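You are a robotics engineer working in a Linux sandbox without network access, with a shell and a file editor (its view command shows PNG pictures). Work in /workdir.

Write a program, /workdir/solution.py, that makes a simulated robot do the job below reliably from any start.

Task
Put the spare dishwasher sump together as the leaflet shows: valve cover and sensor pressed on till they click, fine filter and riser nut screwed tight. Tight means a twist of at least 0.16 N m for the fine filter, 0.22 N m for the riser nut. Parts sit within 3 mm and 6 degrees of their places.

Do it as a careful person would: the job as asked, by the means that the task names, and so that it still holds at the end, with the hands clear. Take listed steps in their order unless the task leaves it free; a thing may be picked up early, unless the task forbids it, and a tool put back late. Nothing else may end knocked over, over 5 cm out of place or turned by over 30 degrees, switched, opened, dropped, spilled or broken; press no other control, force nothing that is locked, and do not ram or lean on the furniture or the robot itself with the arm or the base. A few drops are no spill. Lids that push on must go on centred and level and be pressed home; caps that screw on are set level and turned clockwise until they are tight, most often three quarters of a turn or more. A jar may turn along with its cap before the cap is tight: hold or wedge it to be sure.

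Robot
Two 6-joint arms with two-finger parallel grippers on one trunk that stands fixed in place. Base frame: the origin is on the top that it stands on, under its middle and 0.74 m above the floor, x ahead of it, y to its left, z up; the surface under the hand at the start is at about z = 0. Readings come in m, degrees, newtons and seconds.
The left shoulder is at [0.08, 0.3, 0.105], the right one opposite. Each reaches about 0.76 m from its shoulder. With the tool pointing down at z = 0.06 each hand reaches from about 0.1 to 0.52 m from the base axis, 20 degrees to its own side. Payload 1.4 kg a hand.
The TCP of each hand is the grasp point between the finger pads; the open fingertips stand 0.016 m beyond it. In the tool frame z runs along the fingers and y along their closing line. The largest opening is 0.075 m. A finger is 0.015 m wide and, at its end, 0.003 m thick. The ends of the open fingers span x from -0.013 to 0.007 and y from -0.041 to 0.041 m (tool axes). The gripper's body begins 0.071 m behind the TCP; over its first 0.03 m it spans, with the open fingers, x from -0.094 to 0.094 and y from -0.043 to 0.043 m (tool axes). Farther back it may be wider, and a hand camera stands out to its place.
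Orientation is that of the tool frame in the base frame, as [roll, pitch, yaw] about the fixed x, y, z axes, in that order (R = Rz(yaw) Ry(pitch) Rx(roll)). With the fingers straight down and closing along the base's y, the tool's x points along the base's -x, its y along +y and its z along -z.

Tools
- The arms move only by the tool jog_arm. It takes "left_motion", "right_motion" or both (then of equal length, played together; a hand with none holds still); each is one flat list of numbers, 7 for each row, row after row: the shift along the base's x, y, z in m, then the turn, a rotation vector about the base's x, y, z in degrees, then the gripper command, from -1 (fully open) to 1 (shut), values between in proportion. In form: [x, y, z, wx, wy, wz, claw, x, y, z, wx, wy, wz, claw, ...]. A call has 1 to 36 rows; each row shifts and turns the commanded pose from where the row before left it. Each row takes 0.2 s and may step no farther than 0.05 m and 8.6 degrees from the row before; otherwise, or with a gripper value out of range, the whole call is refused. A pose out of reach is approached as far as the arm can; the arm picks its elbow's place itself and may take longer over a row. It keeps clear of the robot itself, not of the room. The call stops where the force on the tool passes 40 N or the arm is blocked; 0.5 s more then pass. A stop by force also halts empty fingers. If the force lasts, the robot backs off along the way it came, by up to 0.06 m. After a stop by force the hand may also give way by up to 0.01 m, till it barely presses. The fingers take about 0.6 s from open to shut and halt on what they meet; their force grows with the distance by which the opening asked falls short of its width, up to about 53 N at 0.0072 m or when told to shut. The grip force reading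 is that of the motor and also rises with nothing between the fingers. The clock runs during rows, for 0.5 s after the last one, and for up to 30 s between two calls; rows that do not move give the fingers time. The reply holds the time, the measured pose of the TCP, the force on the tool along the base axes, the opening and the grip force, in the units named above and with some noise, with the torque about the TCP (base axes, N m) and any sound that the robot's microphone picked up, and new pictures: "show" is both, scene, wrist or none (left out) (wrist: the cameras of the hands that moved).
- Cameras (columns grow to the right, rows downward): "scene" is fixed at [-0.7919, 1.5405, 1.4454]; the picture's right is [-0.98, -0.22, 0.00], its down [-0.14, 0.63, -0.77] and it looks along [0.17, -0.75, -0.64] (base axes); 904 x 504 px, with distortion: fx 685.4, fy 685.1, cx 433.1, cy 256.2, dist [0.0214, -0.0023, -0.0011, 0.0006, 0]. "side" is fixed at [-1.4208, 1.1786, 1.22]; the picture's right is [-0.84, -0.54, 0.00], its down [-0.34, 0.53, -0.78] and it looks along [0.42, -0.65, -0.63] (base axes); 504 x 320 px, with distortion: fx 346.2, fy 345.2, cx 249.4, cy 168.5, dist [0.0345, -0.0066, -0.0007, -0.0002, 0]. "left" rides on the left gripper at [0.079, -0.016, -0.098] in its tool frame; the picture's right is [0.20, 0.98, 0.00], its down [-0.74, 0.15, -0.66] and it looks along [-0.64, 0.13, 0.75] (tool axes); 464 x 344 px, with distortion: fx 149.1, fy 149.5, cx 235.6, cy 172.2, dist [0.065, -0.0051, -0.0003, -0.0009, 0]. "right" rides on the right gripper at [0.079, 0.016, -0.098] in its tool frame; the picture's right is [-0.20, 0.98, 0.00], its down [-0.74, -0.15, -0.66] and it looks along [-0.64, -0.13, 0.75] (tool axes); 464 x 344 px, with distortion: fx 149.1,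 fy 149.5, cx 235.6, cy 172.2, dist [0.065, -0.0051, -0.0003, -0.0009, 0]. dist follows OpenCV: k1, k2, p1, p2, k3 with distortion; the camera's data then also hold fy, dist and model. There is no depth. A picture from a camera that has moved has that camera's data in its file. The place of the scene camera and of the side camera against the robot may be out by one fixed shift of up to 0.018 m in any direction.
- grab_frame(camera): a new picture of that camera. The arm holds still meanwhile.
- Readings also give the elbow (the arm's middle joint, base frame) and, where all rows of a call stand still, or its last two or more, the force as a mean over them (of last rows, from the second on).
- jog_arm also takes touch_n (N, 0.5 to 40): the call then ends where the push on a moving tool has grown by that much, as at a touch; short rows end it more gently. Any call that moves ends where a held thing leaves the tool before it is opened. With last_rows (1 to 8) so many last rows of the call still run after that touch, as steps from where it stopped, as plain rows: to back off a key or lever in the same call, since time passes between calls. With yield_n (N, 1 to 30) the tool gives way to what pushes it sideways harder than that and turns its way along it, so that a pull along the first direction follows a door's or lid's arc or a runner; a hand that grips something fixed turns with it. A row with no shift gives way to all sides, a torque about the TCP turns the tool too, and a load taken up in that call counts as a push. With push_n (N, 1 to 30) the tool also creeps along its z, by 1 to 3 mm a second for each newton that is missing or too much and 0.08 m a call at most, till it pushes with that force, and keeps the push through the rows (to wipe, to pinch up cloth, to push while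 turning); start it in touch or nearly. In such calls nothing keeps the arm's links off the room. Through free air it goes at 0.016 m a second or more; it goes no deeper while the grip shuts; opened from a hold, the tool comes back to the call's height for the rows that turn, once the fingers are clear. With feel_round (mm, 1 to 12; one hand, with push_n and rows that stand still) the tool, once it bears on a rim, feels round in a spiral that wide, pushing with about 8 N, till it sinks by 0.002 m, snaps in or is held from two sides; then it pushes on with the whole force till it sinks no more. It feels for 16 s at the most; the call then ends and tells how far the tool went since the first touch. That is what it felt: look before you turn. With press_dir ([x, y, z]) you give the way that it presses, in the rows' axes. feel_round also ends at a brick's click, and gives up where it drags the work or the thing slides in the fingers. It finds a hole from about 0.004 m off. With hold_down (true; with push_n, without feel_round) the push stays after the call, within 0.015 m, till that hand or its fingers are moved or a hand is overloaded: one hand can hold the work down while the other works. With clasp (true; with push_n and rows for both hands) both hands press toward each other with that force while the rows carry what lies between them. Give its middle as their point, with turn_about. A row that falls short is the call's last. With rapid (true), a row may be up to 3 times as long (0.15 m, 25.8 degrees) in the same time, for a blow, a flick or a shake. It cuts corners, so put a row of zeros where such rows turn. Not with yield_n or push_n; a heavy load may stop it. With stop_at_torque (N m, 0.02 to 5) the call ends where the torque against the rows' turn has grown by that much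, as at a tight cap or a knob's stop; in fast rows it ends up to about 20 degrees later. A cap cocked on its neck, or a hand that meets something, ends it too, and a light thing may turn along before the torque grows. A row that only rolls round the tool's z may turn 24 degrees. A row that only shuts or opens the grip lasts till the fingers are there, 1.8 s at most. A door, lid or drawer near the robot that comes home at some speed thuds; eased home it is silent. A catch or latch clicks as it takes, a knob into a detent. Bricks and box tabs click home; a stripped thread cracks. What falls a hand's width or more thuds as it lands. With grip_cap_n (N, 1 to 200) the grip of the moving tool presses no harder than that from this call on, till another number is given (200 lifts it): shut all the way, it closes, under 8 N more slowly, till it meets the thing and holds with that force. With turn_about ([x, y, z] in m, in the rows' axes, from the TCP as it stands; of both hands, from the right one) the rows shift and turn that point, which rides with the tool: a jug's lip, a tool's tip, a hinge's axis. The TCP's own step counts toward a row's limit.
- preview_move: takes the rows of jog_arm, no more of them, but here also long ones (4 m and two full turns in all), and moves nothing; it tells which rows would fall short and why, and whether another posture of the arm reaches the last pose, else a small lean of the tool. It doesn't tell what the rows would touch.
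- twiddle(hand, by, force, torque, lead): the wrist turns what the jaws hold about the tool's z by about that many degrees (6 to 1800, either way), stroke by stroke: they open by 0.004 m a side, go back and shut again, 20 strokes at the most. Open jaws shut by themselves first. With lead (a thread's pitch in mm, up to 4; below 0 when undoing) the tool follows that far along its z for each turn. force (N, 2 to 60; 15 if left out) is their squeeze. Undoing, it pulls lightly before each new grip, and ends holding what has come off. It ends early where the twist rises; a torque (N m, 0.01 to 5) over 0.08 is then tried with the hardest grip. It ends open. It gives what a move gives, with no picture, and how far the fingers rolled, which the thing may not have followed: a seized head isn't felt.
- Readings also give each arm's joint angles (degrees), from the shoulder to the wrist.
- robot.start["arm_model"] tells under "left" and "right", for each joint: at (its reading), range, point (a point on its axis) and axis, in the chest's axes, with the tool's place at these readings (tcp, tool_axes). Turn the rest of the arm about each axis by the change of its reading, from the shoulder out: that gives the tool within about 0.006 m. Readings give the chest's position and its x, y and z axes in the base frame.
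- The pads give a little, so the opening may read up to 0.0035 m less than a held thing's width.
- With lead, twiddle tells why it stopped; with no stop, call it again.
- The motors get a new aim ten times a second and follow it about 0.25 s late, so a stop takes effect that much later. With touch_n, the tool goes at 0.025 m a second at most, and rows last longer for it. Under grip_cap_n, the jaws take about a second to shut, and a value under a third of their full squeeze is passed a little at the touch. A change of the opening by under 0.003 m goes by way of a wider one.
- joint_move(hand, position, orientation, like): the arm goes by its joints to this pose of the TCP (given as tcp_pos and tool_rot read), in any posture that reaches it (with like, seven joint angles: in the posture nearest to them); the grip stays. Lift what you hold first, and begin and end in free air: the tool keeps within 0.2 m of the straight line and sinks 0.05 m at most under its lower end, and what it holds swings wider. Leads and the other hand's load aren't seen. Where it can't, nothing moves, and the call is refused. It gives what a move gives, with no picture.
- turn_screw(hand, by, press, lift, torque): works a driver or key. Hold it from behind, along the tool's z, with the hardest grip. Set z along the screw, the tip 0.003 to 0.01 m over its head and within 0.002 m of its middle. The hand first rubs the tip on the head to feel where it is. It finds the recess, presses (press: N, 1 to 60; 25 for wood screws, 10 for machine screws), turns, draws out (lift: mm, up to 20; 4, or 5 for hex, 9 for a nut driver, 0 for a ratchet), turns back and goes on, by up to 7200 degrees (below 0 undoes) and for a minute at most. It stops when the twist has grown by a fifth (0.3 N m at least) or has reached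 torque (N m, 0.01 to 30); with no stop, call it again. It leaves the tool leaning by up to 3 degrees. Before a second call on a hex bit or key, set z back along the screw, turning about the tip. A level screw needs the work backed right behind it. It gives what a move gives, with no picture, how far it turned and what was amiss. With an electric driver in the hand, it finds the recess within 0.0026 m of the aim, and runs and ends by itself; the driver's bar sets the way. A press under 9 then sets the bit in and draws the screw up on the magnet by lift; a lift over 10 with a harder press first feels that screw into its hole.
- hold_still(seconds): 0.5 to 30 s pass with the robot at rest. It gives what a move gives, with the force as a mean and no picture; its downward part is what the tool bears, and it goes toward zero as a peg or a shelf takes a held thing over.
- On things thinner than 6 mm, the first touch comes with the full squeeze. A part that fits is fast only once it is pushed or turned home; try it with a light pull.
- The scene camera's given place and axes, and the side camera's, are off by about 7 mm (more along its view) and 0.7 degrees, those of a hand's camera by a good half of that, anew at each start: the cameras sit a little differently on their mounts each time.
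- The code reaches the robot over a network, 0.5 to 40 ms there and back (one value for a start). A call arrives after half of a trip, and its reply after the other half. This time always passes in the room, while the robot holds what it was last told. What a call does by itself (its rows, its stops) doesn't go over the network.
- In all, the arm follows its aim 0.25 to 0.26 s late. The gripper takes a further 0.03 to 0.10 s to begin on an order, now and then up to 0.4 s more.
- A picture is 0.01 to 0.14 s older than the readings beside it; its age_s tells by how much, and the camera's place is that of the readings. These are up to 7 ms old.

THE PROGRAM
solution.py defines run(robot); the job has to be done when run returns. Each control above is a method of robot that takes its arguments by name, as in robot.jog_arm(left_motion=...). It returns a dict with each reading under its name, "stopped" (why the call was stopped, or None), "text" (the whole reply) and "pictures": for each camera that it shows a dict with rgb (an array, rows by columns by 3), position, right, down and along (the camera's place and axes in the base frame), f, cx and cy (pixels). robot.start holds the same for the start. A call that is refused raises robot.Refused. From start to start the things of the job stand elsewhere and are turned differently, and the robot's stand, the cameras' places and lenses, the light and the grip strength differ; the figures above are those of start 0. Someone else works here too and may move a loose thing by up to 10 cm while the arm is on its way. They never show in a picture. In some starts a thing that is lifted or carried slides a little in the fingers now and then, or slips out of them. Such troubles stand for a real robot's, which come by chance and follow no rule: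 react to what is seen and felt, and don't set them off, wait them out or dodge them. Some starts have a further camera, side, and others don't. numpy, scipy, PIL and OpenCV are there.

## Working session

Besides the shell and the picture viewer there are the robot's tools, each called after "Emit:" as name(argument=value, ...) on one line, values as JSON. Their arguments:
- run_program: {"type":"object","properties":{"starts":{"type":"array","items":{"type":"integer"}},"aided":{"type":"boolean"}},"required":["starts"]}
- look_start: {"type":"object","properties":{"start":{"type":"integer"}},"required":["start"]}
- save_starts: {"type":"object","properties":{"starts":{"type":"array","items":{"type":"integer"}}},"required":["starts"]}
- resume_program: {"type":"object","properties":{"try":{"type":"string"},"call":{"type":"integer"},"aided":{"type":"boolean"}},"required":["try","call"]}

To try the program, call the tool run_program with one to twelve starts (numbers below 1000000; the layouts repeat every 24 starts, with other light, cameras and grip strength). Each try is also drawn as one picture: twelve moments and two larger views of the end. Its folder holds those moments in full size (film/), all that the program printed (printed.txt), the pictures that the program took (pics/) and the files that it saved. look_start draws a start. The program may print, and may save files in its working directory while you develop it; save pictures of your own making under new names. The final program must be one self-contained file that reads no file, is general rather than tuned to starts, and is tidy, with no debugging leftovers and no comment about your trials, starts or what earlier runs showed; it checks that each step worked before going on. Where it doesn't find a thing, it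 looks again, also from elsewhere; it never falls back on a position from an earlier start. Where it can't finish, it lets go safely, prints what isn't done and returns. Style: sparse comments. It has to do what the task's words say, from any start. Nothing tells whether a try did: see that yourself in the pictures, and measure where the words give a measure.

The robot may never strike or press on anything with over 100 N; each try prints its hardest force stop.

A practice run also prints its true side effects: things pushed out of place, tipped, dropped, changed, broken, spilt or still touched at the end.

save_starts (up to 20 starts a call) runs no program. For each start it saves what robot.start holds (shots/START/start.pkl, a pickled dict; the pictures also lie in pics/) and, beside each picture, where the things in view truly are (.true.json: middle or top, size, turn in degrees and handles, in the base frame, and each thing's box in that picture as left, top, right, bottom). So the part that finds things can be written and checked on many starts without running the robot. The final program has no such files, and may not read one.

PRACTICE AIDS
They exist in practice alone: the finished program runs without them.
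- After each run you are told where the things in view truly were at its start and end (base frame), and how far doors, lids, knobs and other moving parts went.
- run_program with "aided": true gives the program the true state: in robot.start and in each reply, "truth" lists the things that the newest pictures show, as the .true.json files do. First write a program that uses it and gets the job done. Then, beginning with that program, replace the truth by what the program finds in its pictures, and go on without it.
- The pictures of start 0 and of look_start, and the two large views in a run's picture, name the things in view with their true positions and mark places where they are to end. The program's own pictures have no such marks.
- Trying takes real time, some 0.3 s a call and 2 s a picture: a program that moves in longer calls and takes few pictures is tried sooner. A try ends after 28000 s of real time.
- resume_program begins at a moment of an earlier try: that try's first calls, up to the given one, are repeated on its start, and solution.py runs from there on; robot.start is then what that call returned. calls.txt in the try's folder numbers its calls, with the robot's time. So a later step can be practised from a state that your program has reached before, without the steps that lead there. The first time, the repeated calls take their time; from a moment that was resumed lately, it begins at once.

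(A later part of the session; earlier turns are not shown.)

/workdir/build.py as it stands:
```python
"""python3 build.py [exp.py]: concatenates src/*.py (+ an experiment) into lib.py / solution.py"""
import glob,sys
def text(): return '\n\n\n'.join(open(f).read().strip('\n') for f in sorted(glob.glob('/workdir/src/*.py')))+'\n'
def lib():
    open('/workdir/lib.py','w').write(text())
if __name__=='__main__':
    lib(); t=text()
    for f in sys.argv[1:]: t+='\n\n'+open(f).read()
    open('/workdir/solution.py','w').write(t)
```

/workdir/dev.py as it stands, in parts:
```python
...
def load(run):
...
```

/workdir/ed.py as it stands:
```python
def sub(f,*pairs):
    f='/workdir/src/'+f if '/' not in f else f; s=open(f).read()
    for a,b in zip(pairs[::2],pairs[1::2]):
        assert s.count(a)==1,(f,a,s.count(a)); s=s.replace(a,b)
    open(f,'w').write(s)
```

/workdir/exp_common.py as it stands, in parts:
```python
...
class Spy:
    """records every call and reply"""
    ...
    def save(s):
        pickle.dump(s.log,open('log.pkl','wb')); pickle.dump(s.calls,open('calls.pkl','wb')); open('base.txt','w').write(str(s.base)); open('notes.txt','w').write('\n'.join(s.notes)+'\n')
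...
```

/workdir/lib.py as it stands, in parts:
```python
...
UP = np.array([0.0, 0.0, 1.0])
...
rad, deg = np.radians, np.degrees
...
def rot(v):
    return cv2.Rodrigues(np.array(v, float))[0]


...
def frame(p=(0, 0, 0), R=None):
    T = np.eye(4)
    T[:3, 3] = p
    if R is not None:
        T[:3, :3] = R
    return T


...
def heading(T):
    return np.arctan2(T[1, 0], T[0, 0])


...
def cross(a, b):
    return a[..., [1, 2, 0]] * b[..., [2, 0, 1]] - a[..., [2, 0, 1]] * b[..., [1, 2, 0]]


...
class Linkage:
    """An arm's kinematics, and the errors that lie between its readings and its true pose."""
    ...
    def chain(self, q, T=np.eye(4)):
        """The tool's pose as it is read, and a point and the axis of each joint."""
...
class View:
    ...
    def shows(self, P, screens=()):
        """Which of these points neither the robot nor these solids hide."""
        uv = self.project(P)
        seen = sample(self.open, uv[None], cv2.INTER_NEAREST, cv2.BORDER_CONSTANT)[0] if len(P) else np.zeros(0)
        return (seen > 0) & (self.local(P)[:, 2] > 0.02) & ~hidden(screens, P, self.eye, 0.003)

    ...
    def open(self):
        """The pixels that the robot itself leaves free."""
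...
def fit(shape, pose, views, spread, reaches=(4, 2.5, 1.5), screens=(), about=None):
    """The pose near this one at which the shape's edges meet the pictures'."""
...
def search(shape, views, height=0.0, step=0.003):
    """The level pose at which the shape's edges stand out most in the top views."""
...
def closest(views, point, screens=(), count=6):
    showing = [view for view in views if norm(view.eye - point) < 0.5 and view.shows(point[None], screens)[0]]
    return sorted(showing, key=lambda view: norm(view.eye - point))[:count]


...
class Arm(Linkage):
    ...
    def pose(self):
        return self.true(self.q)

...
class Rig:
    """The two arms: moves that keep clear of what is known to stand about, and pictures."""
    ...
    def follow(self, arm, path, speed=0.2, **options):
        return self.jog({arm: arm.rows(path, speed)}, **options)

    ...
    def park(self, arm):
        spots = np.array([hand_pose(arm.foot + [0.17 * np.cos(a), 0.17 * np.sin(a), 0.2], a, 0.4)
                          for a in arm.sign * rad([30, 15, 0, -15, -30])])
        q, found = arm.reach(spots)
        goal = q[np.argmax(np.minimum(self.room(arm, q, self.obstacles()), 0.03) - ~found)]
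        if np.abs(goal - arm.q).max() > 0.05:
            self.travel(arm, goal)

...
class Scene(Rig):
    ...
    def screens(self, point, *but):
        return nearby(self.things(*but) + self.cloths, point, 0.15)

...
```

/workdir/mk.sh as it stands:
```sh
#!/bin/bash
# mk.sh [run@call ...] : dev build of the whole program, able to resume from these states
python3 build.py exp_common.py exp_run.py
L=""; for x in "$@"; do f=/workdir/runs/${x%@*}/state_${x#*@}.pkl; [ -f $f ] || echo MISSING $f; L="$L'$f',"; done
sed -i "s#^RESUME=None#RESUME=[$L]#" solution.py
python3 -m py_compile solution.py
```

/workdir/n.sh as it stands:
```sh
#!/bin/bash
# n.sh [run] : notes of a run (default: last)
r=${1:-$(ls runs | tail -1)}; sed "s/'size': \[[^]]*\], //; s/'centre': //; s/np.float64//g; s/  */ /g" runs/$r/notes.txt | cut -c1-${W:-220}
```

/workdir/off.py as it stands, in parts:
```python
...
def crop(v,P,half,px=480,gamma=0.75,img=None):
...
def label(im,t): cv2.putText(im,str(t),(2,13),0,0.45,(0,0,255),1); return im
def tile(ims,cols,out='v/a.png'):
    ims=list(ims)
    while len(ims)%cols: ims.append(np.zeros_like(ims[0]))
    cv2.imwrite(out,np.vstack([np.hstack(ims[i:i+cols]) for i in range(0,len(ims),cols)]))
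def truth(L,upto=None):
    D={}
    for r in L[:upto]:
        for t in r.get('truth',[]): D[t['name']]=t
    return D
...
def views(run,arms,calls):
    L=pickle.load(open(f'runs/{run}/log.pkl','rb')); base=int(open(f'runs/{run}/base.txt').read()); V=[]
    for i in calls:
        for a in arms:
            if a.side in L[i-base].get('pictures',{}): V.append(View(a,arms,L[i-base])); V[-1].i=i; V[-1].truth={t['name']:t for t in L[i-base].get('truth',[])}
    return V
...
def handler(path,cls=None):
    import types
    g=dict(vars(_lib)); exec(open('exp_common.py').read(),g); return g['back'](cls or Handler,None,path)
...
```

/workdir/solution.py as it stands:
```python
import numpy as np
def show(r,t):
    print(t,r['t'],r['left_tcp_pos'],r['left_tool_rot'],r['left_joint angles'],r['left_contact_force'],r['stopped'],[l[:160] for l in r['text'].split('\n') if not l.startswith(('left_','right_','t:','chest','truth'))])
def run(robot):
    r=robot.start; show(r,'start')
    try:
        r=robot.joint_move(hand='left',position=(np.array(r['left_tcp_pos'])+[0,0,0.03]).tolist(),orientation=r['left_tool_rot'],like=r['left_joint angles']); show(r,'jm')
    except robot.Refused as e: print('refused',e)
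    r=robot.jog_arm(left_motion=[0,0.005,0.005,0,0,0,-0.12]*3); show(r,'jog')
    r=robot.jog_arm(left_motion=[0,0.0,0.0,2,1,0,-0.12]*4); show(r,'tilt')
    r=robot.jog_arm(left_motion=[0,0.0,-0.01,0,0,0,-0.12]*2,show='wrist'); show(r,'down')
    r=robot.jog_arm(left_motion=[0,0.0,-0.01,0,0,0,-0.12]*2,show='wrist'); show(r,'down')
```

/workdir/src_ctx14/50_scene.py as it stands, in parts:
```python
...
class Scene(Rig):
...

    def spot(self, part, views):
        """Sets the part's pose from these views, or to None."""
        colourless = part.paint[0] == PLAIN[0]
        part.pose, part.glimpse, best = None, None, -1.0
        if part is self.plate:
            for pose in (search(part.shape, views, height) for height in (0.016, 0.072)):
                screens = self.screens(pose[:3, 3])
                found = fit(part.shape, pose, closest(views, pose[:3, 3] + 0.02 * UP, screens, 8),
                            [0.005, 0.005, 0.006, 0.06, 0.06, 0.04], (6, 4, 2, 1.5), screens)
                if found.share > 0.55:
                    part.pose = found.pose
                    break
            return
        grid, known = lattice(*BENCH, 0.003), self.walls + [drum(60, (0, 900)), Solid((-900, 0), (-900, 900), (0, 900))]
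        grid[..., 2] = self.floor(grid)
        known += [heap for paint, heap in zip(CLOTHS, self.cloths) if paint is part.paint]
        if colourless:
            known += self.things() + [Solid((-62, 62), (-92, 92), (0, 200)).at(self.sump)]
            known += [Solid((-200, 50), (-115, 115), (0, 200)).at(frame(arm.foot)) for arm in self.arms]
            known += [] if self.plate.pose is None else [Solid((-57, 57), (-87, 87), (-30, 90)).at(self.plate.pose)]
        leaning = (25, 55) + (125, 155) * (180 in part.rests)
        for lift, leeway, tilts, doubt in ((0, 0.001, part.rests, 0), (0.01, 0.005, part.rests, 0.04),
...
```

```bash
cd /workdir && cat > t93.py <<'E'
from off import *
np.set_printoptions(precision=1)
S=handler('runs/034_start149/state_302.pkl',Job); V=views('034_start149',S.arms,range(303,347)); p=S.plate; p.pose=None
print(len(V),[v.truth.get('sieve plate') for v in V if 'sieve plate' in v.truth][-1])
P=np.array([v.truth['sieve plate']['centre'] for v in V if 'sieve plate' in v.truth][-1])
for name,W in (('first',V[2:5]),('all',V)):
  for h in (0.016,0.03,0.045,0.072):
    t0=time.time(); pose=search(p.shape,W,h); print(name,h,1000*pose[:3,3],deg(heading(pose)),round(time.time()-t0,1))
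    scr=S.screens(pose[:3,3]); near=closest(W,pose[:3,3]+0.02*UP,scr,8)
    for tv in [(0,0)]+[(20*np.cos(a),20*np.sin(a)) for a in rad([0,90,180,270])]:
        f=fit(p.shape,pose@frame(R=rot(rad([*tv,0]))),near,[0.01,0.01,0.01,0.2,0.2,0.06],(10,7,5,3,2,1.5),scr)
        print('   ',np.array(tv),round(f.share,2),round(f.merit),1000*f.pose[:3,3],round(deg(np.arccos(f.pose[2,2]))))
ims=[label(crop(v,P,0.13,380)[0],v.i) for v in closest(V,P,(),8)]; tile(ims,4)
E
python3 t93.py
```

```text
19 {'name': 'sieve plate', 'centre': [0.32, 0.336, 0.049], 'size': [0.174, 0.114, 0.02], 'yaw': -85.0, 'tilt': 15, 'foot_top_z': [0.016, 0.082]}
first 0.016 [308. 336.  16.] 6.000000000000001 2.7
    [0 0] 0.6 92 [305.3 334.5  38.4] 15
    [20.  0.] 0.42 10 [307.3 335.    6.7] 16
    [ 0. 20.] 0.4 -2 [307.7 336.1  20.4] 17
    [-20.   0.] 0.63 102 [305.1 334.6  38.5] 15
    [ -0. -20.] 0.6 92 [305.4 334.4  38.1] 14
first 0.03 [308. 330.  30.] 6.000000000000001 2.7
    [0 0] 0.63 105 [305.2 334.5  38.5] 15
    [20.  0.] 0.48 37 [306.6 334.3  34.2] 12
    [ 0. 20.] 0.43 14 [309.  333.4  33.7] 17
    [-20.   0.] 0.63 106 [305.1 334.6  38.5] 15
    [ -0. -20.] 0.62 101 [305.2 334.5  38.5] 15
first 0.045 [305. 333.  45.] 6.000000000000001 2.6
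    [0 0] 0.63 103 [305.1 334.6  38.6] 15
    [20.  0.] 0.37 -12 [305.4 334.8  37.2] 12
    [ 0. 20.] 0.56 71 [306.4 334.7  37.7] 15
    [-20.   0.] 0.63 102 [305.1 334.6  38.6] 15
    [ -0. -20.] 0.63 102 [305.2 334.6  38.6] 15
first 0.072 [239. 144.  72.] 21.0 2.5
    [0 0] 0.15 -47 [239.8 141.7  69.6] 1
    [20.  0.] 0.18 -31 [235.8 142.2  62.8] 27
    [ 0. 20.] 0.2 -34 [240.  139.4  70. ] 7
    [-20.   0.] 0.16 -45 [238.6 150.5  80.5] 15
    [ -0. -20.] 0.17 -42 [236.3 150.1  74.4] 24
all 0.016 [308. 333.  16.] 6.000000000000001 3.0
    [0 0] 0.58 222 [305.4 334.6  37.3] 14
    [20.  0.] 0.34 -69 [308.1 334.7  14.9] 9
    [ 0. 20.] 0.35 -62 [306.2 333.2  22.6] 11
    [-20.   0.] 0.65 309 [304.9 335.1  38.6] 15
    [ -0. -20.] 0.39 -13 [307.7 333.8  25.7] 7
all 0.03 [305. 333.  30.] 6.000000000000001 2.8
    [0 0] 0.65 313 [304.9 335.1  38.7] 15
    [20.  0.] 0.3 -124 [305.8 335.1  26. ] 10
    [ 0. 20.] 0.65 318 [305.  335.1  38.6] 15
    [-20.   0.] 0.65 310 [304.9 335.1  38.7] 15
    [ -0. -20.] 0.65 308 [304.9 335.1  38.6] 15
all 0.045 [305. 336.  45.] 6.000000000000001 2.9
    [0 0] 0.64 305 [304.9 335.1  38.6] 15
    [20.  0.] 0.25 -180 [304.7 336.6  43.1] 16
    [ 0. 20.] 0.65 310 [304.9 335.1  38.6] 15
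    [-20.   0.] 0.65 309 [304.9 335.1  38.7] 15
    [ -0. -20.] 0.65 306 [304.9 335.1  38.6] 15
all 0.072 [272. 282.  72.] 96.00000000000001 2.9
    [0 0] 0.21 -230 [271.9 281.2  70.1] 3
    [20.  0.] 0.22 -222 [271.4 282.3  70.6] 17
    [ 0. 20.] 0.2 -219 [274.  283.5  71.2] 25
    [-20.   0.] 0.17 -285 [273.7 282.8  69.6] 22
    [ -0. -20.] 0.2 -231 [272.  278.7  68.7] 18
```

View /workdir/v/a.png

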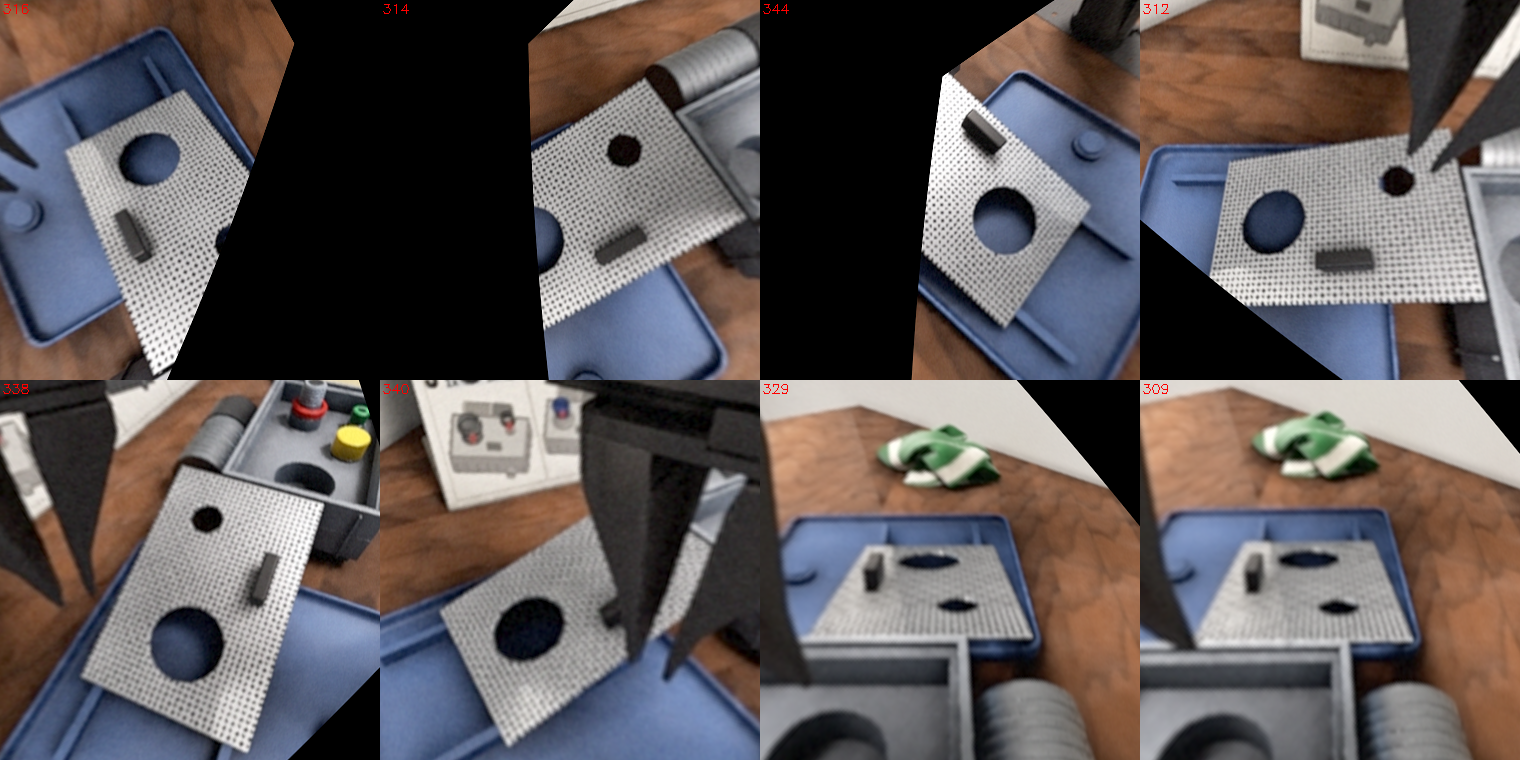

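```bash
cd /workdir && python3 - <<'E'
from ed import sub
sub('50_scene.py','''        if part is self.plate:
            for pose in (search(part.shape, views, height) for height in (0.016, 0.072)):
                screens = self.screens(pose[:3, 3])
                found = fit(part.shape, pose, closest(views, pose[:3, 3] + 0.02 * UP, screens, 8),
                            [0.005, 0.005, 0.006, 0.06, 0.06, 0.04], (6, 4, 2, 1.5), screens)
                if found.share > 0.55:
                    part.pose = found.pose
                    break
            return
''','''        if part is self.plate:
            part.pose = self.spot_plate(views)
            return
''','''    def spot(self, part, views):
''','''    def spot_plate(self, views):
        """The plate's pose on a tray, on the sump or leaning between the two, if it shows."""
        shape = self.plate.shape
        for pose in (search(shape, views, height) for height in (0.016, 0.072, 0.04)):
            screens = self.screens(pose[:3, 3])
            near = closest(views, pose[:3, 3] + 0.02 * UP, screens, 8)
            fits = [fit(shape, pose, near, [0.005, 0.005, 0.006, 0.06, 0.06, 0.04], (6, 4, 2, 1.5), screens)]
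            fits += [fit(shape, pose @ frame(R=rot(lean)), near, [0.01, 0.01, 0.01, 0.2, 0.2, 0.06], (10, 7, 5, 3, 2, 1.5), screens)
                     for lean in 0.35 * np.array([(1, 0, 0), (-1, 0, 0), (0, 1, 0), (0, -1, 0)]) if fits[0].share < 0.6]
            found = max(fits, key=lambda found: found.merit)
            if found.share > 0.55:
                return found.pose

    def spot(self, part, views):
''')
E
cat > t94.py <<'E'
from off import *
np.set_printoptions(precision=1)
S=handler('runs/034_start149/state_302.pkl',Job); V=views('034_start149',S.arms,range(303,347)); p=S.plate; p.pose=None
S.spot(p,V[2:5]); print(1000*p.pose[:3,3],p.tilt)
plan=S.plan(p); print(plan and (plan[0].arm.side,plan[0].cost,plan[1].cost,plan[2],deg(plan[0].q)))
E
python3 t94.py; ./mk.sh 034_start149@302 034_start147@168
```

```text
[305.2 334.6  38.5] 14.731647888452883
('left', np.float64(0.079285142528457), np.float64(0.10243299692812007), True, array([ -9.1, -13.1, 127.7,  60.3,  73.1, -93.1]))
```

Emit:
resume_program(try="034_start149", call=302, aided=true)

```text
start 149: the program ran to its end; ended at 1333 s after 326 calls; force stops 2, the hardest at 47 N; side effects: smp filter is still touched; picture: runs/037_start149/film.png
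truly, at the start (base frame, m): spare sump unit middle [0.313, 0.155, 0.041], turned -86.0 degrees; valve ball middle [0.442, -0.06, 0.008], turned -93.0 degrees; riser seal middle [0.204, 0.382, 0.016], turned -86.0 degrees; sieve plate middle [0.311, 0.39, 0.026], turned -86.0 degrees; coarse strainer middle [0.101, 0.038, 0.025], turned 145.0 degrees; valve cover middle [0.413, -0.229, 0.008], turned -144.0 degrees; water sensor middle [0.04, -0.132, 0.01], turned 134.0 degrees; fine filter middle [0.244, -0.111, 0.038], turned -56.0 degrees; riser nut middle [0.089, -0.079, 0.009], turned 117.0 degrees; red tea towel middle [0.35, -0.323, 0.021], its own corners [[0.225, -0.327, 0.001], [0.316, -0.373, 0.001], [0.49, -0.273, 0.001], [0.38, -0.37, 0.023]], 19% lying open; blue parts tray middle [0.281, 0.388, 0.008], turned -86.0 degrees; beige parts tray middle [0.305, -0.086, 0.007], turned -97.0 degrees; sump leaflet middle [0.599, 0.165, 0.133], turned -93.0 degrees; green glass cloth middle [0.303, 0.647, 0.022], its own corners [[0.358, 0.699, 0.007], [0.318, 0.6, 0.001], [0.367, 0.617, 0.032], [0.238, 0.773, 0.001]], 25% lying open
truly, at the end (base frame, m): spare sump unit middle [0.313, 0.155, 0.041], turned -86.0 degrees; sieve plate middle [0.296, 0.153, 0.072], turned -86.0 degrees; coarse strainer middle [0.101, 0.038, 0.025], turned 145.0 degrees; fine filter middle [0.203, -0.153, 0.041], turned -43.0 degrees; riser nut middle [0.319, 0.107, 0.073], turned 168.0 degrees; beige parts tray middle [0.29, -0.142, 0.007], turned -94.0 degrees; red tea towel middle [0.35, -0.323, 0.021], its own corners [[0.225, -0.327, 0.001], [0.316, -0.373, 0.001], [0.49, -0.273, 0.001], [0.38, -0.37, 0.023]], 19% lying open
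fine filter: an arm cannot go that way
fine filter: an arm cannot go that way
fine filter: an arm cannot go that way
fine filter: the left arm does not follow
fine filter: the left arm does not follow
fine filter: an arm cannot go that way
Stopped: the fine filter could not be fitted
The left arm is not parked: an arm cannot go that way
Not done: fine filter, coarse strainer
```

Emit:
resume_program(try="034_start147", call=168, aided=true)

```text
start 147: the program ran to its end; ended at 915 s after 330 calls; force stops 0; side effects: none; picture: runs/038_start147/film.png
truly, at the start (base frame, m): spare sump unit middle [0.3, 0.156, 0.041], turned -87.0 degrees; riser seal middle [0.223, 0.39, 0.016], turned -90.0 degrees; sieve plate middle [0.389, 0.45, 0.025], turned -70.0 degrees; coarse strainer middle [0.438, -0.086, 0.025], turned -138.0 degrees; valve cover middle [0.256, -0.154, 0.012], turned -170.0 degrees; water sensor middle [0.417, -0.246, 0.01], turned -166.0 degrees; fine filter middle [0.363, -0.027, 0.038], turned -90.0 degrees; riser nut middle [0.078, -0.121, 0.009], turned -123.0 degrees; red tea towel middle [0.35, -0.323, 0.021], its own corners [[0.225, -0.327, 0.001], [0.316, -0.373, 0.001], [0.49, -0.273, 0.001], [0.38, -0.37, 0.023]], 19% lying open; blue parts tray middle [0.301, 0.39, 0.008], turned -90.0 degrees; beige parts tray middle [0.301, -0.079, 0.007], turned -90.0 degrees; sump leaflet middle [0.586, 0.156, 0.133], turned -90.0 degrees; green glass cloth middle [0.303, 0.647, 0.022], its own corners [[0.358, 0.699, 0.007], [0.318, 0.6, 0.001], [0.367, 0.617, 0.032], [0.238, 0.773, 0.001]], 25% lying open; drain pump motor middle [0.361, 0.156, -0.271], turned -90.0 degrees; spares tray middle [0.361, 0.316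, -0.306], turned -90.0 degrees; beige narrow tray middle [0.311, -0.184, -0.305], turned -90.0 degrees
truly, at the end (base frame, m): spare sump unit middle [0.3, 0.156, 0.041], turned -87.0 degrees; sieve plate middle [0.281, 0.155, 0.072], turned -87.0 degrees; coarse strainer middle [0.28, 0.197, 0.077], turned -86.0 degrees; fine filter middle [0.28, 0.197, 0.048], turned 78.0 degrees; riser nut middle [0.305, 0.108, 0.073], turned -44.0 degrees; blue parts tray middle [0.301, 0.391, 0.008], turned -90.0 degrees; red tea towel middle [0.35, -0.323, 0.021], its own corners [[0.225, -0.327, 0.001], [0.316, -0.373, 0.001], [0.49, -0.273, 0.001], [0.38, -0.37, 0.023]], 19% lying open; green glass cloth middle [0.303, 0.647, 0.022], its own corners [[0.358, 0.699, 0.007], [0.318, 0.6, 0.001], [0.367, 0.617, 0.032], [0.238, 0.773, 0.001]], 25% lying open; beige parts tray middle [0.301, -0.079, 0.007], turned -90.0 degrees
The sump is assembled.
```

```bash
cd /workdir; W=170 ./n.sh 037_start149 | grep -n "filter" | head -40; python3 - <<'E'
import pickle,numpy as np
np.set_printoptions(precision=1,suppress=True,linewidth=190)
L=pickle.load(open('runs/037_start149/log.pkl','rb')); C=pickle.load(open('runs/037_start149/calls.pkl','rb'))
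k=0
for n,r in enumerate(L):
    if 'out of reach' in r['text'] or 'would meet' in r['text']:
        k+=1
        if k<4:
          for m in range(n-4,n+2):
            c=C[m][1]; s='left' if 'left_motion' in c else 'right'; R=np.reshape(c[s+'_motion'],(-1,7))
            print(m+302,s,len(R),R[:,:6].sum(0)*[1e3,1e3,1e3,1,1,1],1e3*np.array(L[m][s+'_tcp_pos']),L[m][s+'_joint angles'],L[m][s+'_contact_force'],L[m][s+'_wrist_torque'],[l[:170] for l in L[m]['text'].split('\n') if 'reach' in l or 'meet' in l])
          print()
E
```

```text
52:458 hover fine filter 0.86 [-1.4 -2.8 0. 0.1 0.6 -0. ]
53:462 TROUBLE fine filter an arm cannot go that way
56:499 spot fine filter 0 [ 191. -162. 4.] 0.82 0.92 1
57:499 find fine filter (array([ 191.2, -161.3, 37.8]), (4.00455336570039e-06))
59:502 hover fine filter 0.89 [-0.3 -2.3 0.1 0.2 1.1 -0.1]
60:506 TROUBLE fine filter an arm cannot go that way
63:544 spot fine filter 0 [ 188. -162. 4.] 0.89 0.93 1
64:544 find fine filter (array([ 190.4, -161.9, 37.8]), (2.831646840510158e-06))
66:547 hover fine filter 0.84 [-0.7 -2.7 0.2 0.2 0.7 -0.1]
67:550 TROUBLE fine filter an arm cannot go that way
70:587 spot fine filter 0 [ 191. -162. 4.] 0.86 0.92 0.9999
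71:587 find fine filter (array([ 189.2, -161.9, 37.8]), (2.5153742327560286e-05))
73:590 hover fine filter 0.89 [ 0.3 -2.8 0.1 0.4 0.7 -0. ]
74:592 TROUBLE fine filter the left arm does not follow
77:604 spot fine filter 0 [ 188. -162. 4.] 0.81 0.91 1
78:604 find fine filter (array([ 190.6, -162.5, 37.8]), (8.537736462515939e-07))
80:607 hover fine filter 0.88 [-1. -2. 0.1 0.3 0.8 -0. ]
81:609 TROUBLE fine filter the left arm does not follow
84:621 spot fine filter 0 [ 281. -405. 0.] 0.29 0.35 0.1097
85:621 spot fine filter 0 [212. 54. 0.] 0.36 0.21 0.1445
86:621 spot fine filter 0 [440. 42. 0.] 0.25 0.43 0.07084
87:621 spot fine filter 0 [434. -42. 0.] 0.4 0.8 0.9989
88:621 spot fine filter 0.01 [ 188. -165. 14.] 0.87 0.94 1
89:621 find fine filter (array([ 191.2, -163.9, 37.8]), (4.676310850554341e-06))
91:624 hover fine filter 0.93 [-1.4 -2.1 0.1 -0. 0.7 -0. ]
92:627 TROUBLE fine filter an arm cannot go that way
458 left 1 [0. 0. 0. 0. 0. 0.] [ 192.3 -208.   138.2] [70.1, 45.9, 0.0, 40.0, 78.6, 88.1, 102.5] [-1.9, 3.0, -1.3] [-0.33, -0.11, 0.02] []
459 left 6 [-11.5  18.9 -28.5   6.6   2.5  -0.4] [ 182.  -196.4  111. ] [70.6, 46.5, 0.0, 44.1, 79.2, 87.7, 102.7] [0.9, -0.3, -0.7] [-0.38, -0.1, -0.01] []
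460 left 1 [-1.2  7.3 -1.3  1.7  0.3  0. ] [ 181.7 -192.6  109.5] [70.5, 46.1, 0.0, 45.0, 79.5, 87.7, 102.7] [-0.1, 0.8, 1.2] [-0.39, -0.13, -0.01] []
461 left 1 [-0.9  3.5  0.2  1.1  0.1 -0. ] [ 179.4 -188.2  108.2] [70.6, 45.5, 0.0, 46.3, 79.6, 87.7, 102.7] [-0.2, -0.5, 0.7] [-0.37, -0.09, -0.03] []
462 left 1 [ 1.4 -0.9  1.5  0.3 -0.2 -0.1] [ 179.4 -188.2  108.1] [70.6, 45.5, 0.0, 46.3, 79.6, 87.7, 102.7] [-0.1, 1.6, -0.1] [-0.38, -0.13, 0.01] ['left hand out of reach, approached as far as the arm can: row 1 (row 1: joint 4 at its end (1 is at the shoulder); short by 0.004 m and 1.0 degrees)']
463 left 22 [ 41.7 593.6 107.7  21.7 -25.8   8.2] [ 179.8 -186.8  107.8] [70.5, 45.4, 0.0, 46.6, 79.7, 87.7, 102.7] [-2.2, 5.5, -4.1] [-0.48, -0.2, 0.0] ['left hand out of reach, approached as far as the arm can: row 1 (row 1: joint 4 at its end (1 is at the shoulder); short by 0.008 m and 0.0 degrees)']

459 left 6 [-11.5  18.9 -28.5   6.6   2.5  -0.4] [ 182.  -196.4  111. ] [70.6, 46.5, 0.0, 44.1, 79.2, 87.7, 102.7] [0.9, -0.3, -0.7] [-0.38, -0.1, -0.01] []
460 left 1 [-1.2  7.3 -1.3  1.7  0.3  0. ] [ 181.7 -192.6  109.5] [70.5, 46.1, 0.0, 45.0, 79.5, 87.7, 102.7] [-0.1, 0.8, 1.2] [-0.39, -0.13, -0.01] []
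461 left 1 [-0.9  3.5  0.2  1.1  0.1 -0. ] [ 179.4 -188.2  108.2] [70.6, 45.5, 0.0, 46.3, 79.6, 87.7, 102.7] [-0.2, -0.5, 0.7] [-0.37, -0.09, -0.03] []
462 left 1 [ 1.4 -0.9  1.5  0.3 -0.2 -0.1] [ 179.4 -188.2  108.1] [70.6, 45.5, 0.0, 46.3, 79.6, 87.7, 102.7] [-0.1, 1.6, -0.1] [-0.38, -0.13, 0.01] ['left hand out of reach, approached as far as the arm can: row 1 (row 1: joint 4 at its end (1 is at the shoulder); short by 0.004 m and 1.0 degrees)']
463 left 22 [ 41.7 593.6 107.7  21.7 -25.8   8.2] [ 179.8 -186.8  107.8] [70.5, 45.4, 0.0, 46.6, 79.7, 87.7, 102.7] [-2.2, 5.5, -4.1] [-0.48, -0.2, 0.0] ['left hand out of reach, approached as far as the arm can: row 1 (row 1: joint 4 at its end (1 is at the shoulder); short by 0.008 m and 0.0 degrees)']
464 left 22 [ 41.3 592.2 108.   21.8 -26.    7.1] [ 178.1 -183.6  108.6] [70.6, 44.6, 0.0, 47.5, 79.9, 87.7, 102.7] [0.1, -0.5, -0.1] [-0.42, -0.14, -0.01] ['left hand out of reach, approached as far as the arm can: row 1 (row 1: joint 4 at its end (1 is at the shoulder); short by 0.008 m and 0.0 degrees)']

460 left 1 [-1.2  7.3 -1.3  1.7  0.3  0. ] [ 181.7 -192.6  109.5] [70.5, 46.1, 0.0, 45.0, 79.5, 87.7, 102.7] [-0.1, 0.8, 1.2] [-0.39, -0.13, -0.01] []
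461 left 1 [-0.9  3.5  0.2  1.1  0.1 -0. ] [ 179.4 -188.2  108.2] [70.6, 45.5, 0.0, 46.3, 79.6, 87.7, 102.7] [-0.2, -0.5, 0.7] [-0.37, -0.09, -0.03] []
462 left 1 [ 1.4 -0.9  1.5  0.3 -0.2 -0.1] [ 179.4 -188.2  108.1] [70.6, 45.5, 0.0, 46.3, 79.6, 87.7, 102.7] [-0.1, 1.6, -0.1] [-0.38, -0.13, 0.01] ['left hand out of reach, approached as far as the arm can: row 1 (row 1: joint 4 at its end (1 is at the shoulder); short by 0.004 m and 1.0 degrees)']
463 left 22 [ 41.7 593.6 107.7  21.7 -25.8   8.2] [ 179.8 -186.8  107.8] [70.5, 45.4, 0.0, 46.6, 79.7, 87.7, 102.7] [-2.2, 5.5, -4.1] [-0.48, -0.2, 0.0] ['left hand out of reach, approached as far as the arm can: row 1 (row 1: joint 4 at its end (1 is at the shoulder); short by 0.008 m and 0.0 degrees)']
464 left 22 [ 41.3 592.2 108.   21.8 -26.    7.1] [ 178.1 -183.6  108.6] [70.6, 44.6, 0.0, 47.5, 79.9, 87.7, 102.7] [0.1, -0.5, -0.1] [-0.42, -0.14, -0.01] ['left hand out of reach, approached as far as the arm can: row 1 (row 1: joint 4 at its end (1 is at the shoulder); short by 0.008 m and 0.0 degrees)']
465 left 22 [ 43.  589.  107.2  21.2 -26.    8.2] [ 178.1 -181.9  110.4] [70.6, 44.2, 0.0, 47.8, 80.0, 88.1, 102.8] [-0.2, 0.3, -0.6] [-0.41, -0.12, 0.05] ['left hand out of reach, approached as far as the arm can: row 1 (row 1: joint 4 at its end (1 is at the shoulder); short by 0.008 m and 0.0 degrees)']
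```

```bash
cd /workdir && cat > t95.py <<'E'
from off import *
np.set_printoptions(precision=1)
def wrist(run,side):
    L=pickle.load(open(f'runs/{run}/log.pkl','rb')); L0=L[0] if 'arm_model' in L[0] else pickle.load(open(f'runs/034_start149/log.pkl','rb'))[0]
    a=Linkage(L0,side); out=[]
    for n,r in enumerate(L):
        q=rad(np.array(r[side+'_joint angles'])[a.JOINTS]); T,P,A=a.chain(q); F=np.array(r[side+'_contact_force']); M=np.array(r[side+'_wrist_torque'])
        tau=((cross(T[:3,3]-P,F)+M)*A).sum(1); out.append(np.r_[n,deg(q),tau])
    return np.array(out)
if __name__=='__main__':
  for run in ('034_start149','037_start149'):
    W=wrist(run,'left'); 
    for w in W[(W[:,4]>76)|(abs(W[:,10])>0.4)][::3][:45]:
        if w[4]>76 and abs(w[6])<15 and w[3]>100: continue
        print(run[:3],int(w[0]),w[1:7],(10*w[7:]).round(1))
E
python3 t95.py
```

```text
034 0 [ 0.4 25.6 78.  77.5 90.4  0.4] [ 0.6 -1.6  1.   2.  -0.2  0.2]
034 3 [ 12.6   0.  102.4  77.7  90.3  81.8] [ 1.9  3.1  4.4  0.9 -0.2 -0.3]
034 6 [ 21.6 -15.7 112.1  83.4  90.2  77.2] [-2.1 -0.6 -1.5 -0.3  1.1  0.4]
034 11 [ 55.4  -6.2 114.7  81.5 116.1  22.2] [-0.7 -0.1 -0.2 -0.7  0.4  0. ]
034 16 [ 47.6 -17.3 113.6  83.8  90.  -87.3] [-1.2 -0.2 -0.7 -0.5  1.2  0. ]
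034 43 [-82.9 -26.8 124.1  76.8  88.3  77.7] [ 3.1  3.3  8.5  2.8 -1.3 -0.3]
034 59 [ 49.6 -10.5 119.6  42.6  94.1 -73.2] [ 1.6 -1.8 -8.5 -6.1 -0.7 -0.8]
034 70 [ 46.3   8.7  95.5  67.9  87.8 -60.5] [-0.9  2.   6.5  4.4 -0.   0.7]
034 204 [  64.    58.1   31.9   73.2   87.8 -109.1] [ 1.5 14.4 17.3 14.3 -1.6  2.5]
034 207 [  64.4   61.3   30.4   73.1   88.  -108.9] [  1.6   2.6  -4.2 -10.2  -1.2  -0.1]
034 211 [  64.6   61.    29.8   65.4   90.  -108.9] [  5.6  -4.   -9.  -10.8  -1.3  -1.7]
034 214 [  64.2   60.8   30.6   73.3   88.2 -109.1] [  4.3 -36.4 -29.2 -18.1  -0.   -2.1]
034 218 [  64.1   58.7   34.5   74.7   87.9 -109.1] [ -4.3  -4.5 -10.4 -13.4   1.4  -0.7]
034 222 [  64.1   55.9   37.1   75.9   87.8 -109. ] [-4.8  5.9 -0.4 -6.6  0.8 -0.1]
034 225 [  64.2   53.6   38.8   76.7   87.8 -109. ] [ 1.   4.2 -1.8 -7.4 -1.1 -0.5]
034 228 [  64.2   51.9   39.2   77.    87.9 -109. ] [-3.6  0.5 -0.9 -3.6  0.5  0.3]
034 300 [  5.  -14.1 112.6  75.1  88.5 -78.8] [-4.1  6.1 14.4  6.9  0.9  0.9]
034 340 [-12.  -25.  122.2  76.2  87.7 -70.7] [-0.4 -0.7 -0.1  0.8  0.3  0.2]
034 381 [-82.9 -27.2 123.3  77.2  88.7  78. ] [ 0.8 -1.6 -5.6 -3.  -2.   0.7]
034 424 [-63.5 -27.7 123.7  77.3  88.3  97.6] [ 1.4 -0.2 -0.   0.3 -0.9 -0.3]
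034 460 [ 50.8  34.8  56.4  79.6  87.6 -68.2] [ 2.   0.9  1.4  0.7 -0.8  0.2]
034 467 [-36.2 -30.6 107.5  73.4  85.3  -4.2] [-2.7  0.4 -4.  -4.1  2.2 -0.7]
034 503 [-63.6 -27.6 123.6  77.6  88.2  97.5] [ 1.  -0.5 -2.6 -1.6 -1.1  0.2]Traceback (most recent call last):
  File "/workdir/t95.py", line 12, in <module>
    W=wrist(run,'left');
  File "/workdir/t95.py", line 5, in wrist
    a=Linkage(L0,side); out=[]
  File "/workdir/lib.py", line 142, in __init__
    self.seat = inv(self.reading(start)) @ camera_pose(start["pictures"][side])
                                                       ~~~~~~~~~~~~~~~~~^^^^^^
KeyError: 'left'
```

```bash
cd /workdir && cat > t96.py <<'E'
from t95 import *
A=[]; names=[]
for d in sorted(glob.glob('runs/03[0-4]_*')+glob.glob('runs/02[789]_*')):
    run=d[5:]
    for s in ('left','right'):
        try: W=wrist(run,s); st=sorted(glob.glob(d+'/state_*.pkl'))[0]; e=[a['errors'] for a in pickle.load(open(st,'rb'))['arms']][s=='right']
        except Exception: continue
        m=W[:,4]+deg(e[3])>80; 
        top=W[np.argsort(-W[:,4])[:6]]
        far=W[(W[:,3]<62)&(W[:,4]>76)]
        print(run,s[0],'off',deg(e[1:4]).round(1),'top',top[:,4].mean().round(1),(10*top[:,10]).mean().round(1),'| far',len(far),*([far[:,3].mean().round(),far[:,4].max(),(10*far[:,10]).mean().round(1),far[:,6].mean().round()] if len(far) else []))
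E
python3 t96.py | awk '{print}' | cut -c1-120 | sort -k7 -n | grep -v "far 0" | head -70
```

```text
034_start150 r off [ 0.2  0.7 -4. ] top 84.8 2.4 | far 17 54.0 85.1 2.3 14.0
027_start54 r off [ 0.1  0.6 -3.8] top 85.0 -1.5 | far 10 53.0 84.1 4.0 -28.0
032_start102 r off [ 0.2  0.1 -3.7] top 84.5 0.5 | far 16 52.0 85.0 -1.6 0.0
028_start54 r off [ 0.2  0.2 -3.6] top 84.7 -0.4 | far 24 54.0 84.7 1.4 -4.0
028_start74 r off [ 0.   0.4 -3.5] top 85.5 0.7 | far 2 36.0 81.9 9.0 15.0
030_start98 r off [ 0.   0.5 -3.4] top 89.6 0.9 | far 18 23.0 89.6 0.2 -24.0
027_start50 r off [ 0.1  0.3 -3.3] top 85.2 0.7 | far 61 44.0 85.5 1.0 -34.0
030_start87 l off [ 0.   0.1 -3.2] top 84.5 0.8 | far 2 60.0 83.7 -4.1 -95.0
033_start111 l off [ 0.2 -0.5 -3.1] top 85.1 1.3 | far 3 39.0 85.2 -0.2 88.0
034_start147 r off [ 0.   0.  -2.6] top 85.2 0.1 | far 18 45.0 85.6 -0.4 25.0
033_start113 l off [ 0.1  0.8 -2.2] top 83.9 0.9 | far 4 55.0 79.4 7.6 7.0
029_start75 r off [ 0.1 -0.2 -2.1] top 84.6 -1.7 | far 56 52.0 84.80000000000001 -2.7 103.0
030_start95 r off [ 0.1  0.5 -2.1] top 84.0 1.7 | far 2 58.0 80.0 7.5 -102.0
029_start83 l off [ 0.3  0.6 -1.8] top 84.0 2.7 | far 2 58.0 80.6 2.8 103.0
034_start145 l off [ 0.1  0.1 -1.8] top 83.7 0.7 | far 19 52.0 81.6 1.4 57.0
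032_start120 r off [ 0.3  0.1 -1.7] top 84.7 -1.9 | far 42 47.0 85.0 -0.8 58.0
034_start155 l off [ 0.3  0.4 -1.7] top 85.4 3.0 | far 10 46.0 84.4 -1.3 3.0
029_start72 r off [ 0.4  0.1 -1.6] top 85.2 0.1 | far 50 45.0 85.8 1.4 53.0
033_start144 r off [ 0.3 -0.2 -1.4] top 84.2 5.1 | far 2 46.0 83.9 8.1 108.0
029_start73 l off [ 0.2  0.2 -1.3] top 84.8 -1.8 | far 3 32.0 84.0 -4.4 -56.0
029_start73 r off [ 0.3  1.3 -1.2] top 85.0 2.5 | far 19 49.0 86.0 4.6 79.0
032_start97 l off [ 0.2 -0.4 -1.2] top 83.9 -0.9 | far 2 60.0 77.8 -3.3 110.0
029_start80 r off [ 0.   0.8 -1.1] top 83.9 -1.3 | far 2 62.0 79.9 1.0 -106.0
032_start97 r off [ 0.3  1.1 -1. ] top 84.3 0.8 | far 9 54.0 84.80000000000001 0.0 108.0
034_start145 r off [ 0.4  0.7 -0.9] top 84.3 -1.3 | far 2 50.0 78.10000000000001 8.0 -6.0
030_start91 l off [ 0.2  0.2 -0.8] top 83.0 -1.5 | far 8 60.0 78.10000000000001 0.4 61.0
034_start152 r off [ 0.2  0.3 -0.8] top 83.0 -0.7 | far 2 58.0 78.8 -0.7 -110.0
029_start72 l off [ 0.4 -0.4 -0.7] top 83.8 -0.2 | far 11 49.0 82.5 1.6 31.0
032_start120 l off [ 0.4 -0.3 -0.7] top 83.7 -2.1 | far 10 49.0 83.2 1.9 70.0
029_start84 l off [ 0.2  0.2 -0.5] top 84.3 1.0 | far 4 56.0 81.5 -2.1 -21.0
033_start144 l off [ 0.4 -0.2 -0.5] top 83.6 -1.2 | far 9 53.0 82.60000000000001 2.3 74.0
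034_start156 l off [ 0.1  0.5 -0.5] top 84.1 0.5 | far 12 57.0 79.1 3.8 -58.0
027_start52 r off [ 0.1 -0.2 -0.4] top 84.8 -0.3 | far 16 46.0 84.9 2.3 17.0
028_start52 r off [ 0.1 -0.  -0.3] top 88.2 -3.9 | far 52 46.0 88.8 -0.7 -3.0
032_start100 r off [ 0.3 -0.5 -0.1] top 83.5 -0.9 | far 2 53.0 76.3 5.8 -30.0
027_start50 l off [0.1 0.1 5.3] top 84.0 -2.5 | far 4 56.0 82.2 1.1 -69.0
027_start55 r off [-0.4  0.2 -3.5] top 84.0 -1.1 | far 4 50.0 80.0 3.8 32.0
027_start57 l off [-0.2 -0.1  0.3] top 84.7 2.5 | far 15 52.0 85.1 0.1 31.0
027_start57 r off [-0.3  0.1  1.5] top 83.0 -2.5 | far 2 42.0 82.0 10.7 -84.0
027_start62 l off [0.6 0.4 0.3] top 82.9 -0.4 | far 2 58.0 76.2 4.4 110.0
027_start62 r off [-0.6  0.8 -3.6] top 84.4 -1.6 | far 6 48.0 82.1 2.2 16.0
028_start52 l off [-0.3 -0.8 -3.1] top 85.0 1.0 | far 15 60.0 85.1 1.3 -82.0
028_start58 l off [0.2 0.1 0.6] top 84.1 -0.9 | far 6 51.0 82.8 3.5 24.0
028_start58 r off [-0.4  0.1  0.2] top 85.4 0.5 | far 6 61.0 86.4 0.5 101.0
028_start65 l off [-0.   0.5 -2.1] top 84.3 2.8 | far 2 59.0 79.3 2.3 109.0
028_start68 r off [-0.5  0.4  0.8] top 84.0 -1.1 | far 4 41.0 84.6 0.3 1.0
028_start74 l off [0.1 0.6 5.2] top 84.0 1.0 | far 14 45.0 84.3 3.5 74.0
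029_start77 l off [-0.2 -0.8  7.2] top 82.9 -1.3 | far 6 52.0 78.9 6.1 50.0
029_start77 r off [-0.1  1.1 -1.3] top 88.3 2.2 | far 64 47.0 88.6 -0.2 -78.0
029_start80 l off [0.1 0.6 2.3] top 84.0 0.1 | far 2 56.0 84.9 4.4 -95.0
029_start84 r off [-0.5  0.9  1.9] top 83.3 -0.6 | far 2 52.0 81.6 2.7 -105.0
029_start85 l off [-0.   0.1  2.3] top 83.1 -0.5 | far 2 54.0 78.6 5.0 112.0
029_start85 r off [0.1 0.8 1.8] top 83.8 1.6 | far 2 52.0 84.3 7.3 -88.0
030_start87 r off [0.6 0.2 1.6] top 83.7 0.9 | far 16 60.0 83.6 0.4 -87.0
030_start88 l off [-0.1  0.1 -0.2] top 84.0 0.1 | far 2 60.0 84.5 2.3 44.0
030_start88 r off [-0.1 -0.3 -1.4] top 84.6 -0.4 | far 2 59.0 79.5 -1.9 113.0
030_start90 l off [0.2 0.  0.7] top 83.3 -0.3 | far 4 51.0 80.0 -0.5 82.0
030_start90 r off [-0.5  0.6  2. ] top 83.7 1.9 | far 26 46.0 84.6 3.0 -3.0
030_start91 r off [-0.3  0.7  1.5] top 83.8 -0.9 | far 4 58.0 83.7 -0.1 -52.0
030_start93 r off [-0.3  0.9 -0.7] top 83.4 -1.0 | far 4 52.0 77.9 0.8 68.0
030_start94 l off [0.  0.3 1.8] top 83.2 -0.8 | far 4 48.0 83.1 2.9 45.0
030_start94 r off [-0.3 -0.5 -4.8] top 84.1 1.3 | far 2 51.0 80.9 -7.8 112.0
030_start95 l off [0.3 0.8 3. ] top 82.9 0.0 | far 9 42.0 81.6 2.1 97.0
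030_start98 l off [0.1 0.9 4.9] top 83.8 -1.0 | far 10 54.0 84.2 0.7 -17.0
031_start90 l off [0.2 0.  0.7] top 82.8 2.3 | far 8 54.0 83.4 1.3 93.0
032_start100 l off [-0.3 -0.7 -3.1] top 85.5 1.9 | far 22 57.0 85.3 -0.6 29.0
032_start103 l off [0.2 0.2 0.4] top 84.7 1.5 | far 17 56.0 85.3 -1.9 -100.0
032_start103 r off [-0.4  0.7 -3.5] top 84.5 1.4 | far 4 46.0 85.1 5.8 32.0
032_start105 l off [-0.2  0.5  0.2] top 83.6 -0.4 | far 5 58.0 80.3 -2.2 31.0
032_start105 r off [-0.1 -0.   1.3] top 83.4 0.1 | far 4 56.0 78.9 5.6 -49.0
```

```bash
cd /workdir && cat > t97.py <<'E'
from t95 import *
for d in sorted(glob.glob('runs/03[0-4]_*')+glob.glob('runs/02[789]_*')):
    run=d[5:]
    for s in ('left','right'):
        try: st=sorted(glob.glob(d+'/state_*.pkl'))[0]; e=[a['errors'] for a in pickle.load(open(st,'rb'))['arms']][s=='right']
        except Exception: continue
        if deg(e[3])<3.5: continue
        try: W=wrist(run,s)
        except Exception: continue
        far=W[(W[:,3]<70)&(W[:,4]>72)]
        print(run,s[0],'off',deg(e[1:4]).round(1),' '.join(f'[{w[0]:.0f} e{w[3]:.0f} w{w[4]:.0f} r{w[6]:.0f} t{10*w[10]:.0f}]' for w in far[::2][:7] if '149' not in run))
E
python3 t97.py | cut -c1-260
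```

```text
027_start50 l off [0.1 0.1 5.3] [41 e69 w78 r-109 t8] [50 e52 w76 r114 t15] [112 e57 w82 r-69 t6] [156 e64 w80 r-88 t2] [200 e56 w82 r-68 t-1] [243 e70 w77 r-109 t-2]
028_start74 l off [0.1 0.6 5.2] [39 e53 w75 r115 t7] [220 e46 w84 r74 t0] [222 e47 w82 r61 t14] [241 e47 w83 r74 t3] [243 e46 w83 r61 t-2] [278 e38 w80 r112 t15] [300 e46 w84 r74 t7]
029_start77 l off [-0.2 -0.8  7.2] [41 e44 w77 r-31 t15] [383 e56 w79 r91 t6] [385 e61 w74 r91 t10] [387 e61 w74 r91 t-12] [395 e56 w78 r91 t6]
030_start98 l off [0.1 0.9 4.9] [37 e60 w81 r-81 t13] [47 e54 w74 r114 t6] [122 e51 w77 r115 t-9] [264 e46 w84 r74 t-5] [376 e57 w80 r-96 t-12] [378 e64 w74 r-96 t-3] [380 e64 w74 r-96 t5]
033_start101 l off [-0.3 -0.4  7.5] [39 e62 w78 r-80 t9] [43 e46 w80 r116 t7] [45 e46 w80 r116 t4] [379 e58 w78 r92 t4] [381 e62 w74 r92 t-4] [385 e58 w77 r92 t-0]
033_start122 l off [0.2 0.6 5.3] [37 e60 w81 r-81 t7] [47 e52 w76 r115 t8] [348 e58 w79 r-96 t10] [350 e64 w74 r-96 t-4] [352 e64 w74 r-96 t-9] [360 e59 w78 r-96 t2]
034_start149 l off [-0.6  0.1  6. ] 
```

```bash
cd /workdir && cat > exp14.py <<'E'
def run(robot):
    robot=Spy(robot); R=Rig(robot); L,Ra=R.arms
    for arm,other in ((L,Ra),(Ra,L)):
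        R.park(arm); R.park(other)
        s=np.sign(arm.axes[0,2])*-arm.sign
        for j1,j2,j3,roll in ((50,10,85,0),(68,10,85,0),(68,40,50,0),(68,40,50,100),(68,40,50,-105),(50,40,50,-105)):
            out=[]
            for w in (70,76,82,86,70):
                goal=rad([s*j1,j2,j3,w,90,roll])
                try: R.follow(arm,np.linspace(arm.q,goal,20))
                except Trouble: out.append('!')
                out.append(f"{w}:{deg(arm.q[3]):.1f}/{deg(arm.q[2]):.0f}")
            print(arm.side[0],j1,j2,j3,roll,*out,(1000*arm.pose[:3,3]).round())
        R.follow(arm,np.linspace(arm.q,rad([s*50,0,95,70,90,0]),20))
    robot.save()
E
python3 build.py exp_common.py exp14.py
```

```text
(no output)
```

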